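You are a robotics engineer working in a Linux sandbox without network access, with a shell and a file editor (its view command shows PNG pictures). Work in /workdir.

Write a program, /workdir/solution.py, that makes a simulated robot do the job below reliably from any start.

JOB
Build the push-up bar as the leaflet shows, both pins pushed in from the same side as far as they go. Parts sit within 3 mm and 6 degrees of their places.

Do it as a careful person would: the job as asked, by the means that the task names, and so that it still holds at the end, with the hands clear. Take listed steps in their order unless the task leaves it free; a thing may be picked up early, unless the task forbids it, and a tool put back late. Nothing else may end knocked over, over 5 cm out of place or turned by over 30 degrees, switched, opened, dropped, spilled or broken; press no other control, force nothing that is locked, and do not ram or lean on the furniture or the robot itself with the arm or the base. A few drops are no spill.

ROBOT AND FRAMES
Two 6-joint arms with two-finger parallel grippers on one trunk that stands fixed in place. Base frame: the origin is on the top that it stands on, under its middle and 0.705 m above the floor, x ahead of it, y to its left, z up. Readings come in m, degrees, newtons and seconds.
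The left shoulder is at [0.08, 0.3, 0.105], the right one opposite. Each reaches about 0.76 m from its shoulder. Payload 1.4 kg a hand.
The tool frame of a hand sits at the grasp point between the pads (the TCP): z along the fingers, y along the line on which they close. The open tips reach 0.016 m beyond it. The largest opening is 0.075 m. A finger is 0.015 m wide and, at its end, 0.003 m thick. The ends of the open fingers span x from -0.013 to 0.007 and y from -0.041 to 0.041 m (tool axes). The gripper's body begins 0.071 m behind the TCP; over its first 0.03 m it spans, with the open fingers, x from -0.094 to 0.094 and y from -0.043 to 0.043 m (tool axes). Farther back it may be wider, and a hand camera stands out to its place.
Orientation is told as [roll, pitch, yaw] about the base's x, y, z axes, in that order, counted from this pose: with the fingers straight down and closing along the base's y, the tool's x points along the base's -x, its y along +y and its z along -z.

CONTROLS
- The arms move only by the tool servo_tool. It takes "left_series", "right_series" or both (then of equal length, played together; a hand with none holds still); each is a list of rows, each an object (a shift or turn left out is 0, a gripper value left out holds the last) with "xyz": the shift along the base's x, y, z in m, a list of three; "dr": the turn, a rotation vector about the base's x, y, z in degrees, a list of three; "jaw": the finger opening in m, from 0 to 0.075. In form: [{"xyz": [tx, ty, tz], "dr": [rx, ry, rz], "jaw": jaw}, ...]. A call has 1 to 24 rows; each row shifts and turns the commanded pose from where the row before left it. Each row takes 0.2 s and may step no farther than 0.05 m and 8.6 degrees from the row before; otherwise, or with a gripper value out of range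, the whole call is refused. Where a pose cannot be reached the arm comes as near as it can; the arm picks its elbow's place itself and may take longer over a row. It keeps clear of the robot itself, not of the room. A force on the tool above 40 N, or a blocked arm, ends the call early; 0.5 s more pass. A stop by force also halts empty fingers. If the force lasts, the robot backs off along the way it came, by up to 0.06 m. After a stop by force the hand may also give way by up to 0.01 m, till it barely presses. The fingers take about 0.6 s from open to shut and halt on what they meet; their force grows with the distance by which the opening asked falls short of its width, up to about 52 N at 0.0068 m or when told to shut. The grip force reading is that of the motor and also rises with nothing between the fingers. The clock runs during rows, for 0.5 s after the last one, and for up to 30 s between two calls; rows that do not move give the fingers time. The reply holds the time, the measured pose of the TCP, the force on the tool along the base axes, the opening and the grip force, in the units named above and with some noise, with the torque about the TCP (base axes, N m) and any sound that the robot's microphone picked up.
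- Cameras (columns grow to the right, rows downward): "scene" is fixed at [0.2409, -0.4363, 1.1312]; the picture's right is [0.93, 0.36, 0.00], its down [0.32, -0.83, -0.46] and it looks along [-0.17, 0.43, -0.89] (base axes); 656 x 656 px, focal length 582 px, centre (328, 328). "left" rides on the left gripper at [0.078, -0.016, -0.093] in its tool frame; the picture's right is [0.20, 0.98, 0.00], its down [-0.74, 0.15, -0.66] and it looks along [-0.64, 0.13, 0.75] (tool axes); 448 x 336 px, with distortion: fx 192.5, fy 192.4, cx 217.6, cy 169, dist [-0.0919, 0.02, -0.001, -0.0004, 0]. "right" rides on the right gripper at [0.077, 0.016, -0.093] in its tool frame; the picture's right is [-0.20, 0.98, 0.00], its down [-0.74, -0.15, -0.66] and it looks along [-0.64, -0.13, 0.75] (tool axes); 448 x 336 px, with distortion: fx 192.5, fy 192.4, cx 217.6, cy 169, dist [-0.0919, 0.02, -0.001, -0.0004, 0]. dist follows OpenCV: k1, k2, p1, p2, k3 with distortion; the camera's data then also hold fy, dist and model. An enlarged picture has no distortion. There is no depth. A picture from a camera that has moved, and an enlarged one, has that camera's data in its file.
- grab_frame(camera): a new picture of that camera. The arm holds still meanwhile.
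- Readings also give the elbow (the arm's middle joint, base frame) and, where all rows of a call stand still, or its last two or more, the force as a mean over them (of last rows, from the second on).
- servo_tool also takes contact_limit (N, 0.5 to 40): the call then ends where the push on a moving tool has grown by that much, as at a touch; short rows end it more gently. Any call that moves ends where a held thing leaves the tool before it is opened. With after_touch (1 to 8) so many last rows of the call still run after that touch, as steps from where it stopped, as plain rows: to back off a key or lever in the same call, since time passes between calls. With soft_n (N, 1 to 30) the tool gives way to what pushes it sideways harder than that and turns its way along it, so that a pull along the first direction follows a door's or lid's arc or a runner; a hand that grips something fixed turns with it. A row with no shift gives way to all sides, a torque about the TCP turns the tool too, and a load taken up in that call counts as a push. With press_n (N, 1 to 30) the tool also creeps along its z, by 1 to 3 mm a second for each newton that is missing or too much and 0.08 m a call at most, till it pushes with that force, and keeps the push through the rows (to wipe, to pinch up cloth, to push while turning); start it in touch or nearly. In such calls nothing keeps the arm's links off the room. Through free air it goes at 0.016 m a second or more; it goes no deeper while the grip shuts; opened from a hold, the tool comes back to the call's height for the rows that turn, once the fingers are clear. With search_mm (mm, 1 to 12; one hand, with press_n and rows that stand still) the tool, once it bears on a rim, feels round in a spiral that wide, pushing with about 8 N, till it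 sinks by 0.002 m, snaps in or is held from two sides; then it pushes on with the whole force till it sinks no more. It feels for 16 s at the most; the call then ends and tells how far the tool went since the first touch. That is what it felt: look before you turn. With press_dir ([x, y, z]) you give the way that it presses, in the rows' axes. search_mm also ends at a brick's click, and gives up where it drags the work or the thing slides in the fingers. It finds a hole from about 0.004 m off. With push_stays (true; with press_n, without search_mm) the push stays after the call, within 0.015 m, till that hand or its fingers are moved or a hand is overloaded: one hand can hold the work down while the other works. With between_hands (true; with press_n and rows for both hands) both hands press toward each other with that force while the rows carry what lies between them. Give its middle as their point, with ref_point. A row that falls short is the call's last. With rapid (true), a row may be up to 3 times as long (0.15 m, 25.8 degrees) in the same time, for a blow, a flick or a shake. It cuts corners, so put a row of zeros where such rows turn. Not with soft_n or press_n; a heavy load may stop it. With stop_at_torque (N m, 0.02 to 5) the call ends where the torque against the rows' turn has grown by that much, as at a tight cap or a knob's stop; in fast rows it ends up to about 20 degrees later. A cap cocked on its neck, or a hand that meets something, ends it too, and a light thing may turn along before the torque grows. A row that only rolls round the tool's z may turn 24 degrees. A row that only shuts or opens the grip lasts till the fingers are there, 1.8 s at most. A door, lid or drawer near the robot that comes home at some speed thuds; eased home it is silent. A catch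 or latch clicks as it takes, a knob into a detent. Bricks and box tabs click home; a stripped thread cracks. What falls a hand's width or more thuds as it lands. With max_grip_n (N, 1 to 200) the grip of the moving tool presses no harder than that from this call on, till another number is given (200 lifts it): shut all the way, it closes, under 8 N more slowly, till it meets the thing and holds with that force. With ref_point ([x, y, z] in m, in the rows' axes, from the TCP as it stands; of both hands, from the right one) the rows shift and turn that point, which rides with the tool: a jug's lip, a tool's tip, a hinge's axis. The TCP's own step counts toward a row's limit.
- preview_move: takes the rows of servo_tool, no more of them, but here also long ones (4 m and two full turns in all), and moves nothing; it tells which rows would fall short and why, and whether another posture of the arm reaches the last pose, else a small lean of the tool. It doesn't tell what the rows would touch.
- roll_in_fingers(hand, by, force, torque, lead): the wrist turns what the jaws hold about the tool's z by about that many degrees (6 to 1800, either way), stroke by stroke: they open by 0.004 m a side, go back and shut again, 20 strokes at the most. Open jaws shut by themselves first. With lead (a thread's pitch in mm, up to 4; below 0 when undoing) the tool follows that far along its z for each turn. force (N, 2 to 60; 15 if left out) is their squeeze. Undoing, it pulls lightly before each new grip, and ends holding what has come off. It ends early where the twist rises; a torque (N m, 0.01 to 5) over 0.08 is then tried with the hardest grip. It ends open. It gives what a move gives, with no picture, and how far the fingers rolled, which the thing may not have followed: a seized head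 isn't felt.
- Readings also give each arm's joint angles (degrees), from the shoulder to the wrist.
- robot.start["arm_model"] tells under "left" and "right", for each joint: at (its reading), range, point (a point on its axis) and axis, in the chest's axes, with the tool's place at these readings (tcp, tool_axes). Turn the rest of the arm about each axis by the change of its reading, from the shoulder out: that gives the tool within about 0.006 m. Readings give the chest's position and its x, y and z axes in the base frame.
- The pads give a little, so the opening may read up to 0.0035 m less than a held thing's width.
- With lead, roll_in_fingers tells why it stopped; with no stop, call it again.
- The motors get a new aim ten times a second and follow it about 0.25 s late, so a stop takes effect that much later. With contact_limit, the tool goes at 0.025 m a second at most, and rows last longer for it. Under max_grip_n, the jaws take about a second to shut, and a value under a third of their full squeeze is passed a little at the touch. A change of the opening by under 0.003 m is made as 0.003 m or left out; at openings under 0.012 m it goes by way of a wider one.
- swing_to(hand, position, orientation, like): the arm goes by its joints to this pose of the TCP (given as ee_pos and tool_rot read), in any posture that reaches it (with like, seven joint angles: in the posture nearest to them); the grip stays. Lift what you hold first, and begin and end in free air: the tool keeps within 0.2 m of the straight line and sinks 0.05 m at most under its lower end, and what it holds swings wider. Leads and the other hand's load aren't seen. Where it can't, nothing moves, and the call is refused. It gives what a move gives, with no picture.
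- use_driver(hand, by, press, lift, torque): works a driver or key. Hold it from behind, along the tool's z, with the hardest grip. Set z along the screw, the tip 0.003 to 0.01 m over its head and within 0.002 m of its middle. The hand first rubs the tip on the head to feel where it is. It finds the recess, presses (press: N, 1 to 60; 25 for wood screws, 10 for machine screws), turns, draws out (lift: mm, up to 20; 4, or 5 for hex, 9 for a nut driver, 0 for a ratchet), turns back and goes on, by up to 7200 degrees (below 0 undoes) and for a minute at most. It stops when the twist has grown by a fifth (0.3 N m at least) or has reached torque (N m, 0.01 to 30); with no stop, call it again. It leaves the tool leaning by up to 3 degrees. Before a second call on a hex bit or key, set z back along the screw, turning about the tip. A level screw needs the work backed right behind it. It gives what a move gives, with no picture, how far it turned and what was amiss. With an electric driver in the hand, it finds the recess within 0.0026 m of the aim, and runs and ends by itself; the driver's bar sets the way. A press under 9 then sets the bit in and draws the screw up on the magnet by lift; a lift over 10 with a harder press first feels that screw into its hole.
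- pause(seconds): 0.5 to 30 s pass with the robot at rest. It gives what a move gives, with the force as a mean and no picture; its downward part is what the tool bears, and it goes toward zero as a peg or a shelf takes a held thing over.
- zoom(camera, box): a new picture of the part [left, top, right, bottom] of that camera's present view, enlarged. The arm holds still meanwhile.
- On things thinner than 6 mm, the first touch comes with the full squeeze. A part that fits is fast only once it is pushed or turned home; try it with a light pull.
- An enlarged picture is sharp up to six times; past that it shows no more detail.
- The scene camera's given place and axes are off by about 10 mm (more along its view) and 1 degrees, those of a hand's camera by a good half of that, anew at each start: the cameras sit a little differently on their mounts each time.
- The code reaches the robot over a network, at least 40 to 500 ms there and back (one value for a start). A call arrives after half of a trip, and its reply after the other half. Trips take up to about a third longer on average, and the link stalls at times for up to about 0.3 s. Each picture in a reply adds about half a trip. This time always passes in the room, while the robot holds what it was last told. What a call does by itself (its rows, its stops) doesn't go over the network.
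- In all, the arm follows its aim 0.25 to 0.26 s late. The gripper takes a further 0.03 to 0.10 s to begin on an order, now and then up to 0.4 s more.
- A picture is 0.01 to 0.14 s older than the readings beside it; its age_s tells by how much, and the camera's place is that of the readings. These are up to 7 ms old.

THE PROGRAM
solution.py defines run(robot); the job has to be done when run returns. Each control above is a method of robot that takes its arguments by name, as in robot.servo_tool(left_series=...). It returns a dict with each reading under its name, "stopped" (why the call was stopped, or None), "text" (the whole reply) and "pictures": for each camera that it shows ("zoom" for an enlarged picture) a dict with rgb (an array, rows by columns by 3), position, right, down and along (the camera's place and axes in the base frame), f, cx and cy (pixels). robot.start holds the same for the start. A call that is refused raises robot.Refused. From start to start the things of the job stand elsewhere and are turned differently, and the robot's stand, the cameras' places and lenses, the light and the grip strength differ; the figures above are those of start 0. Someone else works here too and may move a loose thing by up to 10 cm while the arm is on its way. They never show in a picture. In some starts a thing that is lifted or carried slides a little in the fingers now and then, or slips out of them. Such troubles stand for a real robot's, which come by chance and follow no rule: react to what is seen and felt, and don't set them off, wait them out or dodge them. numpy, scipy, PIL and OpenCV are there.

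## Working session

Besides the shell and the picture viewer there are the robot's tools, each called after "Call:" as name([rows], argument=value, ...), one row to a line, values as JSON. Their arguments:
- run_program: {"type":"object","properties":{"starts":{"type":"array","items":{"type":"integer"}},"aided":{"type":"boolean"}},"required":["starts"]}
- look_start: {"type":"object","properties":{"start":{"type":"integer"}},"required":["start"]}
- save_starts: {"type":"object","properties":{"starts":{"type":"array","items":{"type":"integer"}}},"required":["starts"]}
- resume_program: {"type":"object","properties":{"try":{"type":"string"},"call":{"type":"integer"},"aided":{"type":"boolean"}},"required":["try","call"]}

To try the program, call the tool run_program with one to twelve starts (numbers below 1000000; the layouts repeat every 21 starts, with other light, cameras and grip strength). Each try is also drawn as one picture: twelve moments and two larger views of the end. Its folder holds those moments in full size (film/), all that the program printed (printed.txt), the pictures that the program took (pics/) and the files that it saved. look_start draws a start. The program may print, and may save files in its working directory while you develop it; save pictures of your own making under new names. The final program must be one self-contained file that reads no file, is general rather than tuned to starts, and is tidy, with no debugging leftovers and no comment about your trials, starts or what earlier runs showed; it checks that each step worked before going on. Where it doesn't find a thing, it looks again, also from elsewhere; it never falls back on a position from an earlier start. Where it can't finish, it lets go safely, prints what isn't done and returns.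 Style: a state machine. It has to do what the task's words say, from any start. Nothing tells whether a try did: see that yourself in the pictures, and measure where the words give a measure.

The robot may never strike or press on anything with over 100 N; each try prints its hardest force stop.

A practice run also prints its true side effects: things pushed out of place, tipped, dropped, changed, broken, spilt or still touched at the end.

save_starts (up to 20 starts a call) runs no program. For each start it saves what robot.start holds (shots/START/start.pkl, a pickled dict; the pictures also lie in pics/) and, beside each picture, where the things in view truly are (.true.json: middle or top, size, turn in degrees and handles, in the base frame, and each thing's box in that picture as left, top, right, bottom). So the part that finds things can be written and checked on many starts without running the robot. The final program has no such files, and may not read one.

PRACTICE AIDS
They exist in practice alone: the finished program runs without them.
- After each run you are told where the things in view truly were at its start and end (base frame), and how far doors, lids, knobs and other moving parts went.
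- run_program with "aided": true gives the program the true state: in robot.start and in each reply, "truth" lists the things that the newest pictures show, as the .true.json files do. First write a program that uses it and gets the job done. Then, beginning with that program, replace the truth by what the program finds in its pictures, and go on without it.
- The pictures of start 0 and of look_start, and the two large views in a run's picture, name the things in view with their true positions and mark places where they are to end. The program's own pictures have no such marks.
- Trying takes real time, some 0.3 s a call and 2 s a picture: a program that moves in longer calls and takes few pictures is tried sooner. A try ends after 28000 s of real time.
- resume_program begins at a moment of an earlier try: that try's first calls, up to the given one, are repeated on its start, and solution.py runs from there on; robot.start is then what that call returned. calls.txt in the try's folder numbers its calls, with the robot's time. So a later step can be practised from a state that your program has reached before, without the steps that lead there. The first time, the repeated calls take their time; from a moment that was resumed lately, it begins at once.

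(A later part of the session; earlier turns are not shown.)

Call:
run_program(starts=[10,12,13,14])

```text
start 10: the program ran to its end; ended at 468 s after 317 calls; force stops 0; side effects: none; picture: runs/023_start10/film.png
truly, at the start (base frame, m): bar sole middle [0.2, 0.026, 0.012], turned 45.0 degrees; grip bar middle [0.514, 0.241, 0.022], turned 48.0 degrees; bar upright middle [0.362, 0.238, 0.063], turned 48.0 degrees; locking pin middle [0.46, 0.345, 0.041], turned 48.0 degrees; bar upright middle [0.409, 0.289, 0.063], turned 48.0 degrees; locking pin middle [0.504, 0.393, 0.041], turned 48.0 degrees; bar tray middle [0.474, 0.278, 0.014], turned 48.0 degrees; coffee pad middle [0.442, 0.583, 0.018], turned 135.0 degrees; coffee pad middle [0.442, 0.583, 0.006], turned 135.0 degrees; coffee mill middle [0.587, 0.573, 0.083], turned 45.0 degrees; coffee mill crank middle [0.634, 0.62, 0.198], turned to 0.0 degrees (shut 0.0, open 360.0); coffee carafe middle [0.406, 0.693, 0.058], turned -55.0 degrees
truly, at the end (base frame, m): bar sole middle [0.2, 0.026, 0.012], turned 45.0 degrees; grip bar middle [0.199, 0.027, 0.102], turned 45.0 degrees; bar upright middle [0.126, -0.047, 0.066], turned -135.0 degrees; locking pin middle [0.13, -0.052, 0.101], turned -135.0 degrees; bar upright middle [0.273, 0.101, 0.066], turned 45.0 degrees; locking pin middle [0.278, 0.097, 0.101], turned -135.0 degrees; coffee pad middle [0.442, 0.583, 0.018], turned 135.0 degrees; coffee carafe middle [0.406, 0.693, 0.058], turned -55.0 degrees; coffee pad middle [0.442, 0.583, 0.006], turned 135.0 degrees; bar tray middle [0.474, 0.278, 0.014], turned 48.0 degrees; coffee mill middle [0.587, 0.573, 0.083], turned 45.0 degrees; coffee mill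 crank middle [0.634, 0.62, 0.198], turned to 0.0 degrees (shut 0.0, open 360.0)
truly, parts that move: coffee mill crank turns from 0 (shut) to 360 (open) degrees: 0 at the start, 0 to 0 on the way, 0 at the end; coffee mill drawer slides from 0 (shut) to 75 (open) mm: 0 at the start, 0 to 0 on the way, 0 at the end
The push-up bar is built, with both pins pushed home from the same side.

start 12: the program ran to its end; ended at 540 s after 308 calls; force stops 0; side effects: pb pin1 is still touched; picture: runs/023_start12/film.png
truly, at the start (base frame, m): bar sole middle [0.167, -0.064, 0.012], turned 63.0 degrees; grip bar middle [0.436, 0.167, 0.022], turned 34.0 degrees; bar upright middle [0.288, 0.198, 0.063], turned 34.0 degrees; locking pin middle [0.407, 0.28, 0.041], turned 34.0 degrees; bar upright middle [0.345, 0.238, 0.063], turned 34.0 degrees; locking pin middle [0.461, 0.317, 0.041], turned 34.0 degrees; bar tray middle [0.405, 0.212, 0.014], turned 34.0 degrees; coffee pad middle [0.371, 0.513, 0.018], turned 135.0 degrees; coffee mill middle [0.516, 0.502, 0.083], turned 45.0 degrees; coffee pad middle [0.371, 0.513, 0.006], turned 135.0 degrees; coffee mill drawer middle [0.532, 0.486, 0.032], slid to 0.0 (shut 0.0, open 0.075); coffee mill crank middle [0.564, 0.549, 0.198], turned to 0.0 degrees (shut 0.0, open 360.0); coffee dripper middle [0.333, 0.626, 0.159], turned -55.0 degrees; coffee carafe middle [0.335, 0.623, 0.058], turned -55.0 degrees; cup of coffee beans middle [0.544, 0.629, 0.035], turned 135.0 degrees
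truly, at the end (base frame, m): bar sole middle [0.167, -0.064, 0.012], turned 63.0 degrees; grip bar middle [0.167, -0.065, 0.102], turned -117.0 degrees; bar upright middle [0.118, -0.158, 0.066], turned -117.0 degrees; locking pin middle [0.124, -0.16, 0.101], turned -117.0 degrees; bar upright middle [0.214, 0.029, 0.066], turned -117.0 degrees; locking pin middle [0.22, 0.026, 0.102], turned -116.0 degrees; bar tray middle [0.405, 0.212, 0.014], turned 34.0 degrees
truly, parts that move: coffee mill drawer slides from 0 (shut) to 75 (open) mm: 0 at the start, 0 to 0 on the way, 0 at the end; coffee mill crank turns from 0 (shut) to 360 (open) degrees: 0 at the start, 0 to 0 on the way, 0 at the end
SETBACK dev time guard

start 13: the program ran to its end; ended at 522 s after 276 calls; force stops 0; side effects: pb pin1 is still touched; picture: runs/023_start13/film.png
truly, at the start (base frame, m): bar sole middle [0.166, -0.083, 0.012], turned 72.0 degrees; grip bar middle [0.436, 0.143, 0.022], turned 26.0 degrees; bar upright middle [0.293, 0.195, 0.063], turned 26.0 degrees; locking pin middle [0.423, 0.259, 0.041], turned 26.0 degrees; bar upright middle [0.356, 0.226, 0.063], turned 26.0 degrees; locking pin middle [0.482, 0.288, 0.041], turned 26.0 degrees; bar tray middle [0.412, 0.192, 0.014], turned 26.0 degrees; coffee pad middle [0.371, 0.513, 0.018], turned 135.0 degrees; coffee pad middle [0.371, 0.513, 0.006], turned 135.0 degrees; coffee mill middle [0.516, 0.502, 0.083], turned 45.0 degrees; coffee mill drawer middle [0.532, 0.486, 0.032], slid to 0.0 (shut 0.0, open 0.075); coffee mill crank middle [0.564, 0.549, 0.198], turned to 0.0 degrees (shut 0.0, open 360.0); coffee dripper middle [0.333, 0.626, 0.159], turned -55.0 degrees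; cup of coffee beans middle [0.544, 0.629, 0.035], turned 135.0 degrees
truly, at the end (base frame, m): bar sole middle [0.166, -0.083, 0.012], turned 72.0 degrees; grip bar middle [0.166, -0.083, 0.102], turned -108.0 degrees; bar upright middle [0.133, -0.183, 0.066], turned -108.0 degrees; locking pin middle [0.138, -0.184, 0.101], turned 72.0 degrees; bar upright middle [0.199, 0.017, 0.066], turned -109.0 degrees; locking pin middle [0.407, 0.148, 0.052], turned 156.0 degrees; bar tray middle [0.412, 0.192, 0.014], turned 26.0 degrees; coffee mill drawer middle [0.532, 0.486, 0.032], slid to 0.0 (shut 0.0, open 0.075); coffee pad middle [0.371, 0.513, 0.018], turned 135.0 degrees; coffee pad middle [0.371, 0.513, 0.006], turned 135.0 degrees; coffee mill middle [0.516, 0.502, 0.083], turned 45.0 degrees
truly, parts that move: coffee mill drawer slides from 0 (shut) to 75 (open) mm: 0 at the start, 0 to 0 on the way, 0 at the end; coffee mill crank turns from 0 (shut) to 360 (open) degrees: 0 at the start, 0 to 0 on the way, 0 at the end
SETBACK dev time guard

start 14: the program ran to its end; ended at 545 s after 279 calls; force stops 0; side effects: pb pin1 is still touched; picture: runs/023_start14/film.png
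truly, at the start (base frame, m): bar sole middle [0.247, 0.038, 0.012], turned 24.0 degrees; grip bar middle [0.51, 0.231, 0.022], turned 41.0 degrees; bar upright middle [0.359, 0.246, 0.063], turned 41.0 degrees; locking pin middle [0.469, 0.341, 0.041], turned 41.0 degrees; bar upright middle [0.412, 0.292, 0.063], turned 41.0 degrees; locking pin middle [0.518, 0.383, 0.041], turned 41.0 degrees; bar tray middle [0.474, 0.273, 0.014], turned 41.0 degrees; coffee pad middle [0.442, 0.583, 0.018], turned 135.0 degrees; coffee pad middle [0.442, 0.583, 0.006], turned 135.0 degrees; coffee mill middle [0.587, 0.573, 0.083], turned 45.0 degrees; coffee mill crank middle [0.634, 0.62, 0.198], turned to 0.0 degrees (shut 0.0, open 360.0); coffee carafe middle [0.406, 0.693, 0.058], turned -55.0 degrees
truly, at the end (base frame, m): bar sole middle [0.247, 0.038, 0.012], turned 24.0 degrees; grip bar middle [0.246, 0.038, 0.102], turned 24.0 degrees; bar upright middle [0.151, -0.005, 0.066], turned 24.0 degrees; locking pin middle [0.153, -0.011, 0.101], turned -156.0 degrees; bar upright middle [0.343, 0.082, 0.066], turned 24.0 degrees; locking pin middle [0.365, 0.032, 0.102], turned 23.0 degrees; bar tray middle [0.474, 0.273, 0.014], turned 41.0 degrees; push-up bar leaflet middle [-0.219, 0.067, 0.133], turned 43.0 degrees
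truly, parts that move: coffee mill crank turns from 0 (shut) to 360 (open) degrees: 0 at the start, 0 to 0 on the way, 0 at the end; coffee mill drawer slides from 0 (shut) to 75 (open) mm: 0 at the start, 0 to 0 on the way, 0 at the end
  SETBACK #227 Setback not seen as expected: tool
SETBACK dev time guard
```

```bash
cd /workdir; cat tmp/sum.py; for s in 10 12 13 14; do echo "== $s"; grep -E "^[A-Z_]+ #|SETBACK|plan|find|confirm" runs/023_start$s/dev.txt | tr '\n' ';' | sed 's/z in part//g' | cut -c1-2600; echo; ls -l --time-style=full-iso runs/023_start$s/ck_009* runs/023_start$s/log.pkl | cut -c30-; done
```

```text
"""short account of runs"""
import sys,glob,re
for pat in sys.argv[1:]:
  for d in sorted(glob.glob('/workdir/runs/%s*'%pat)):
    try: L=open(d+'/dev.txt').read().split('\n')
    except FileNotFoundError: continue
    out=d.split('/')[-1]+':'; st=''
    for l in L:
        m=re.match(r'([A-Z_]+) #(\d+)',l)
        if m:
            st=m[1]
            if st in('ENTER','PUSH','LAY','SURVEY','PRESS','INSPECT'): out+=' '+(st[0] if st!='PRESS' else 'Pr')
        elif m:=re.match(r'\s+plan (\w)\w+ (\w+).*-> (.*) z in',l): out+='\n  %s %s>%s'%(m[1],m[2][:3],m[3][:3])
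        elif m:=re.match(r'\s+short (\S+) aside (\S+)',l):
            if st=='ENTER': out+=' %.0f/%s'%(float(m[1]),m[2])
            elif st=='PUSH': out+=' '+m[1]
        elif m:=re.match(r'\s+seated (\S+)',l): out+=' ='+m[1]
        elif 'SETBACK' in l: out+=' !!'+l.strip()[8:90].replace('Setback ','')
        elif 'MISSING' in l: out+=' (miss%s %s)'%(l.split()[0],l.split('MISSING')[1].split()[0])
        elif 'find#' in l and 't=' not in l and int(re.search(r'#(\d+)',l)[1])>14: out+=' {%s}'%re.sub(r'\(.*?\) ','',l.strip(),count=1)[4:70]
        elif 'confirm' in l and 'False' in l: out+=' {%s}'%l.strip()[7:].split('(')[0]
        elif 'built' in l: out+=' BUILT'
        elif 'Not done' in l: out+=l
    print(out)
== 10
WAKE #0 t=0;SURVEY #9 t=7;   find#11 sole scene (335.0 80.0 55.0) -> (201.5 26.1 26.0)(-0.0 -0.0 1.0) 0.93 3s;   find#12 tray scene (335.0 80.0 55.0) -> (475.1 277.7 4.1)(-0.0 -0.0 1.0) 0.91 4s;   confirm#13 upright True (-0.7 0.8 -0.8 -0.1 -0.0 0.2);   confirm#14 upright True (-0.6 0.9 -0.7 -0.0 0.1 0.1);CHOOSE #17 t=7;  plan left upright -> first upright  (0.5 0.0 -0.9) 0s;FETCH #17 t=7;CARRY #33 t=48;ENTER #37 t=56;PUSH #43 t=64;RELEASE #46 t=66;CHECK #48 t=69;CHOOSE #51 t=72;  plan left upright -> second upright  (0.0 0.5 -0.9) 0s;FETCH #51 t=72;CARRY #64 t=91;ENTER #67 t=95;PUSH #77 t=109;RELEASE #80 t=111;CHECK #82 t=114;CHOOSE #85 t=117;  plan left grip bar -> grip bar  (0.0 -0.2 -1.0) 1s;FETCH #85 t=117;CARRY #98 t=136;ENTER #101 t=141;PUSH #111 t=154;RELEASE #117 t=161;CHECK #119 t=166;CHOOSE #122 t=168;  plan left pin -> spot  (0.9 0.0 -0.5) 2s;FETCH #122 t=168;CARRY #135 t=187;LAY #139 t=194;RELEASE #143 t=200;CHECK #145 t=202;CHOOSE #148 t=204;  plan left pin -> first pin  (1.0 0.0 -0.0) 1s;FETCH #148 t=204;CARRY #160 t=224;ENTER #167 t=229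;PUSH #189 t=276;RELEASE #201 t=292;PRESS #203 t=296;CHECK #214 t=311;CHOOSE #220 t=314;  plan left pin -> spot  (-0.8 0.0 -0.6) 1s;FETCH #220 t=314;CARRY #233 t=342;LAY #236 t=347;RELEASE #240 t=354;CHECK #242 t=356;CHOOSE #245 t=358;  plan left pin -> second pin  (1.0 0.0 0.1) 0s;FETCH #245 t=358;CARRY #258 t=382;ENTER #265 t=388;PUSH #273 t=404;RELEASE #289 t=427;PRESS #291 t=432;CHECK #302 t=448;CHOOSE #307 t=451;INSPECT #307 t=451;   confirm#313 upright True (-0.7 1.1 -0.1 -0.0 0.2 0.4);   confirm#314 upright True (-0.8 0.8 -0.3 -0.3 -0.1 0.4);

142 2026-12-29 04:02:52.226481659 +0000 runs/023_start10/ck_009_SURVEY.pkl
522 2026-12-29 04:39:19.076005037 +0000 runs/023_start10/log.pkl
== 12
WAKE #0 t=0;SURVEY #9 t=8;   find#11 sole scene (335.0 80.0 55.0) -> (167.2 -63.8 25.9)(-0.0 0.0 1.0) 0.97 4s;   find#12 tray scene (335.0 80.0 55.0) -> (405.2 213.4 0.4)(-0.0 0.0 1.0) 0.90 2s;CHOOSE #17 t=8;  plan left upright -> first upright  (0.5 0.0 -0.9) 0s;FETCH #17 t=8;CARRY #32 t=56;ENTER #36 t=64;PUSH #43 t=75;RELEASE #45 t=77;CHECK #47 t=80;CHOOSE #50 t=83;  plan left upright -> second upright  (0.5 0.0 -0.9) 0s;FETCH #50 t=83;CARRY #63 t=107;ENTER #67 t=114;PUSH #84 t=137;RELEASE #86 t=140;CHECK #88 t=143;CHOOSE #91 t=146;  plan left grip bar -> grip bar  (0.2 0.1 -1.0) 1s;FETCH #91 t=146;CARRY #104 t=172;ENTER #108 t=180;PUSH #126 t=208;RELEASE #135 t=220;CHECK #137 t=225;CHOOSE #140 t=227;  plan left pin -> spot  (0.9 0.0 -0.5) 2s;FETCH #140 t=227;CARRY #154 t=255;LAY #158 t=262;RELEASE #162 t=272;CHECK #164 t=274;CHOOSE #167 t=277;  plan left pin -> first pin  (1.0 0.0 0.1) 1s;FETCH #167 t=277;CARRY #176 t=297;ENTER #191 t=334;PUSH #213 t=369;RELEASE #225 t=385;PRESS #227 t=390;CHECK #236 t=405;CHOOSE #239 t=408;  plan left pin -> spot  (-0.8 0.0 -0.6) 1s;FETCH #239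 t=408;CARRY #251 t=430;LAY #254 t=435;RELEASE #258 t=443;CHECK #260 t=446;CHOOSE #263 t=449;  plan left pin -> second pin  (1.0 0.0 -0.0) 0s;FETCH #263 t=449;CARRY #276 t=478;ENTER #284 t=483;PUSH #292 t=511;RELEASE #308 t=539;SETBACK dev time guard;

156 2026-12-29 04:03:07.178482290 +0000 runs/023_start12/ck_009_SURVEY.pkl
046 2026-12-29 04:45:07.006588572 +0000 runs/023_start12/log.pkl
== 13
WAKE #0 t=0;SURVEY #9 t=8;   find#11 sole scene (335.0 80.0 55.0) -> (166.1 -82.1 23.5)(-0.0 0.0 1.0) 0.98 4s;   find#12 tray scene (335.0 80.0 55.0) -> (411.4 193.5 -1.8)(-0.0 0.0 1.0) 0.89 2s;CHOOSE #17 t=8;  plan left upright -> first upright  (0.5 0.0 -0.9) 0s;FETCH #17 t=8;CARRY #34 t=58;ENTER #37 t=66;PUSH #47 t=81;RELEASE #49 t=84;CHECK #51 t=88;CHOOSE #54 t=90;  plan left upright -> second upright  (0.5 0.0 -0.9) 0s;FETCH #54 t=90;CARRY #66 t=113;ENTER #69 t=118;PUSH #76 t=130;RELEASE #78 t=134;CHECK #80 t=137;CHOOSE #83 t=140;  plan left grip bar -> grip bar  (0.2 0.1 -1.0) 1s;FETCH #83 t=140;CARRY #95 t=165;ENTER #99 t=172;PUSH #109 t=189;RELEASE #121 t=208;CHECK #123 t=213;CHOOSE #126 t=215;  plan left pin -> spot  (0.9 0.0 -0.5) 2s;FETCH #126 t=215;CARRY #140 t=241;LAY #144 t=248;RELEASE #148 t=258;CHECK #150 t=260;CHOOSE #153 t=263;  plan left pin -> first pin  (1.0 0.0 0.1) 1s;FETCH #153 t=263;CARRY #162 t=283;ENTER #178 t=329;PUSH #218 t=414;RELEASE #230 t=432;PRESS #232 t=438;CHECK #241 t=452;CHOOSE #244 t=455;  plan left pin -> spot  (0.9 0.0 -0.5) 1s;FETCH #244 t=455;CARRY #254 t=477;LAY #258 t=486;RELEASE #262 t=496;CHECK #264 t=498;CHOOSE #267 t=501;  plan left pin -> second pin  (1.0 0.0 -0.0) 0s;FETCH #267 t=501;CARRY #276 t=522;SETBACK dev time guard;

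149 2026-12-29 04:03:01.238482039 +0000 runs/023_start13/ck_009_SURVEY.pkl
815 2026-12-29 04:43:04.546583407 +0000 runs/023_start13/log.pkl
== 14
WAKE #0 t=0;SURVEY #9 t=8;   find#11 sole scene (335.0 80.0 55.0) -> (246.6 37.7 23.3)(-0.0 0.0 1.0) 0.99 2s;   find#12 tray scene (335.0 80.0 55.0) -> (473.8 273.5 -2.2)(0.0 0.0 1.0) 0.92 3s;CHOOSE #17 t=8;  plan left upright -> first upright  (0.0 0.6 -0.8) 0s;FETCH #17 t=8;CARRY #34 t=57;ENTER #37 t=63;PUSH #47 t=78;RELEASE #50 t=82;CHECK #52 t=86;CHOOSE #55 t=89;  plan left upright -> second upright  (0.5 0.0 -0.9) 0s;FETCH #55 t=89;CARRY #66 t=110;ENTER #68 t=114;PUSH #80 t=135;RELEASE #82 t=138;CHECK #84 t=142;CHOOSE #86 t=144;  plan left grip bar -> grip bar  (0.0 -0.2 -1.0) 0s;FETCH #86 t=144;CARRY #99 t=169;ENTER #102 t=174;PUSH #108 t=185;RELEASE #114 t=195;CHECK #116 t=200;CHOOSE #119 t=203;  plan left pin -> spot  (0.9 0.0 -0.5) 2s;FETCH #119 t=203;CARRY #130 t=232;LAY #134 t=239;RELEASE #138 t=249;CHECK #140 t=252;CHOOSE #143 t=254;  plan left pin -> first pin  (1.0 0.0 0.2) 1s;FETCH #143 t=254;CARRY #152 t=277;ENTER #160 t=285;PUSH #182 t=340;RELEASE #194 t=360;PRESS #196 t=367;CHECK #205 t=383;CHOOSE #210 t=385;  plan left pin -> spot  (0.9 0.0 -0.5) 1s;FETCH #210 t=385;CARRY #220 t=419;LAY #224 t=428;  SETBACK #227 Setback not seen as expected: tool;RECOVER #227 t=431;CARRY #228 t=436;LAY #236 t=439;RELEASE #241 t=461;CHECK #243 t=464;CHOOSE #249 t=467;  plan left pin -> second pin  (1.0 0.0 -0.0) 0s;FETCH #249 t=467;CARRY #258 t=498;ENTER #266 t=503;PUSH #279 t=543;SETBACK dev time guard;

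148 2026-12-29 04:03:01.278482041 +0000 runs/023_start14/ck_009_SURVEY.pkl
166 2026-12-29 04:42:33.178582084 +0000 runs/023_start14/log.pkl
```

```bash
cd /workdir; ls; ls runs; wc -l src/*.py; cat src/devrun.py; cat mk.sh
```

```text
mk.sh
old
pics
runs
shots
solution.py
src
start0
tmp
002_start1
003_start0
003_start10
004_start0
004_start10
005_start0
006_start10
007_start14
007_start2
007_start3
008_start0
008_start3
009_start0
010_start3
011_start1
012_start1
013_start1
014_start1
015_start0
015_start1
016_start0
016_start2
016_start3
016_start5
017_start3
017_start4
017_start5
017_start6
018_start11
018_start17
018_start18
018_start4
018_start7
018_start8
019_start18
019_start9
020_start9
021_start9
022_start9
023_start10
023_start12
023_start13
023_start14
   195 src/arm.py
    38 src/dev.py
   101 src/devrun.py
    34 src/e4.py
    29 src/e5.py
    95 src/find.py
    27 src/head.py
   574 src/job.py
   133 src/kin.py
   106 src/kinds.py
   231 src/plan.py
   296 src/shapes.py
   309 src/vis.py
   240 src/world.py
     8 src/x1.py
    12 src/x2.py
    18 src/x3.py
    23 src/x4.py
  2469 total

# ---------------------------------------------------------------- dev run
import sys as _sys, types as _types, os as _os
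_m=_types.ModuleType('_sol'); _sys.modules['_sol']=_m
for _k,_v in list(globals().items()):
    if isinstance(_v,type) and _v.__module__==__name__: _v.__module__='_sol'; setattr(_m,_k,_v)
class _P(_pickle.Pickler):
    def persistent_id(self,o): return 'robot' if isinstance(o,Rec) else None
_N=[0]; _REC=[None]
import builtins as _b
def print(*a,**k):
    with open('dev.txt','a') as f: _b.print(*a,file=f)
    if any(w in str(a[0]) for w in ('SETBACK','Not done','is built')): _b.print(*a)
def _n(): return _N[0]+len(_REC[0].log)-1
def _truth(): 
    return next((r['truth'] for _,_,r in _REC[0].log[::-1] if r.get('truth')),None)
def _errs(things,limit=1.2):
    s=''; tr=_truth()
    for t in (things if tr else []):
        c=(lambda p:(p.min(0)+p.max(0))/2)(np.vstack(t.shape.hulls)); c=apply(t.pose,c)*1000
        o=[o for o in tr if t.name in o['name']]
        if o:
            o=min(o,key=lambda o:np.linalg.norm(np.array(o['centre'])*1000-c)); e=c-np.array(o['centre'])*1000
            if np.abs(e).max()>limit: s+=' ERR%s%s'%(t.name[:3],_v(e))
    return s
def _v(a): return '('+' '.join('%.1f'%x for x in a)+')'
_refit=World.refit
def _refit2(self,arms,ps,loose):
    t0=_time.process_time(); b4={b:b.local for b in [*loose,self.sole,self.tray]}; e0=[a.drift.error(a.q) for a in arms]
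    out=_refit(self,arms,ps,loose); bl=self.blockers(); th=self.things()
    s='   #%d'%_n()
    for p in ps: s+=' [%s'%p.camera.name[0]+''.join(' %s%.0f/%d'%(t.name[0],100*r[0],r[1]) for t in th for r in [support([p],[t],bl)] if r[1]>12)+']'
    for a,e in zip(arms,e0):
        d=mmdeg(a.drift.error(a.q)-e)
        if np.abs(d).max()>1: s+=' d%s%s'%(a.hand[0].upper(),_v(d))
    for b in b4:
        d=mmdeg(twist_to(b4[b],b.local))
        if np.abs(d).max()>1: s+=' d%s%s'%(b.name[:4],_v(d))
    s+=_errs([t for t in th if t is not self.tray and (t.parent is not self.tray or t in loose)],1.6)
    if out: s+=' MISSING '+','.join(b.name for b in out)
    print(s,'%.0fs'%(_time.process_time()-t0))
    ims=[draw(p,th,bl) for p in ps]; H=max(i.shape[0] for i in ims)
    cv2.imwrite('look_%03d.jpg'%_n(),np.hstack([cv2.resize(i,(i.shape[1]*H//i.shape[0],H)) for i in ims]))
    return out
World.refit=_refit2
_sight=Job.sight
def _sight2(self):
    o=_sight(self); t=self.target; w=nearest_twin(t.kind,self.part.pose,t.back(0))
    print('      short %.1f aside %.1f turned %.1f'%(o[0]*1000,o[1]*1000,o[2]),_v(1000*apply(inv(t.body.pose)@w@inv(t.lying),-t.depth*EZ)[:2]),'w%.1f'%(1000*self.arm.width))
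    return o
Job.sight=_sight2
_ep=Job.expect_part
def _ep2(self,seated=False):
    _ep(self,seated)
    if seated: print('      seated %.1f'%(1000*self.target.offset(self.part)[0]))
Job.expect_part=_ep2
_confirm=World.confirm
def _confirm2(self,t):
    b4=t.local; o=_confirm(self,t); d=mmdeg(twist_to(b4,t.local))
    if t in self.known and (not o or np.abs(d).max()>0): print('   confirm#%d'%_n(),t.name,o,_v(d))
    return o
World.confirm=_confirm2
_find=World.find
def _find2(self,t,p,c,r,arm=None,hints=()):
    t0=_time.process_time(); o=_find(self,t,p,c,r,arm,hints)
    print('   find#%d'%_n(),t.name,p.camera.name,_v(c*1000),'->',o and _v(t.pose[:3,3]*1000)+_v(t.pose[:3,2])+' %.2f'%support([o],[t],self.blockers())[0],'%.0fs'%(_time.process_time()-t0))
    if o: cv2.imwrite('find_%03d.jpg'%_n(),draw(o,self.things(),self.blockers()))
    return o
World.find=_find2
_step=Job.step
def _step2(self,state):
    if state.name in ('SURVEY','CHOOSE','CARRY','ENTER','RECOVER','PUSH','INSPECT','RELEASE'): _P(open('ck_%03d_%s.pkl'%(_n(),state.name),'wb')).dump((self,state.name))
    t0=_time.process_time()
    print('%s #%d t=%.0f'%(state.name,_n(),self.arm.reply['clock']))
    if 'before' in globals(): before(self,state)
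    if _time.time()-_T0>DEV_MINUTES*60 or max(a.reply['clock'] for a in self.world.arms.values())>DEV_CLOCK: print('SETBACK dev time guard'); return State.DONE
    try: new=_step(self,state)
    except Exception as e:
        print('  SETBACK #%d'%_n(),type(e).__name__,e)
        if not isinstance(e,Setback): print('SETBACK',_tb.format_exc())
        if len(self.setbacks)>=DEV_SETBACKS: return State.DONE
        raise
    if state is State.CHOOSE and new is not State.INSPECT:
        T=self.part.pose@self.grasp.pose; print('  plan',self.arm.hand,self.part.name,'->',self.target.name,'z in part',_v(self.grasp.pose[:3,2]),'%.0fs'%(_time.process_time()-t0))
    if state is State.WAKE: print('  mounts',[_v(mmdeg(twist_to(a.mount,a.camera.local))) for a in self.world.arms.values()])
    if state in (State.SURVEY,State.INSPECT): print('  ',[(t.name,_v(t.pose[:3,3]*1000),round(math.degrees(math.atan2(t.pose[1,0],t.pose[0,0])),1)) for t in (self.world.sole,self.world.tray)],[bool(s.part) for s in self.seats],_errs(self.world.things()))
    if state is State.CHECK: print('  released',_errs([self.part],0))
    return new
Job.step=_step2
DEV_SETBACKS=6; DEV_MINUTES=40; DEV_CLOCK=900; _T0=_time.time()
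def run(robot):
    robot=Rec(robot); _REC[0]=robot
    try:
        if RESUME and robot.start['clock']>0:
            class U(_pickle.Unpickler):
                def persistent_load(self,i): return robot
            job,state=U(open(RESUME,'rb')).load(); _N[0]=int(RESUME.split('ck_')[1][:3]); state=State[state]
            if 'patch' in globals(): state=patch(job,state)
            job.run(state)
        else: Job(robot).run()
    finally: robot.save()
#!/bin/bash
# mk.sh [checkpoint] [extra.py]
cd /workdir/src; (cat head.py kin.py shapes.py kinds.py vis.py find.py arm.py world.py plan.py job.py dev.py devrun.py; echo "RESUME='${1:+/workdir/$1}'"; [ -n "$2" ] && cat $2) > ../solution.py; cd ..; python -c "import solution"
```

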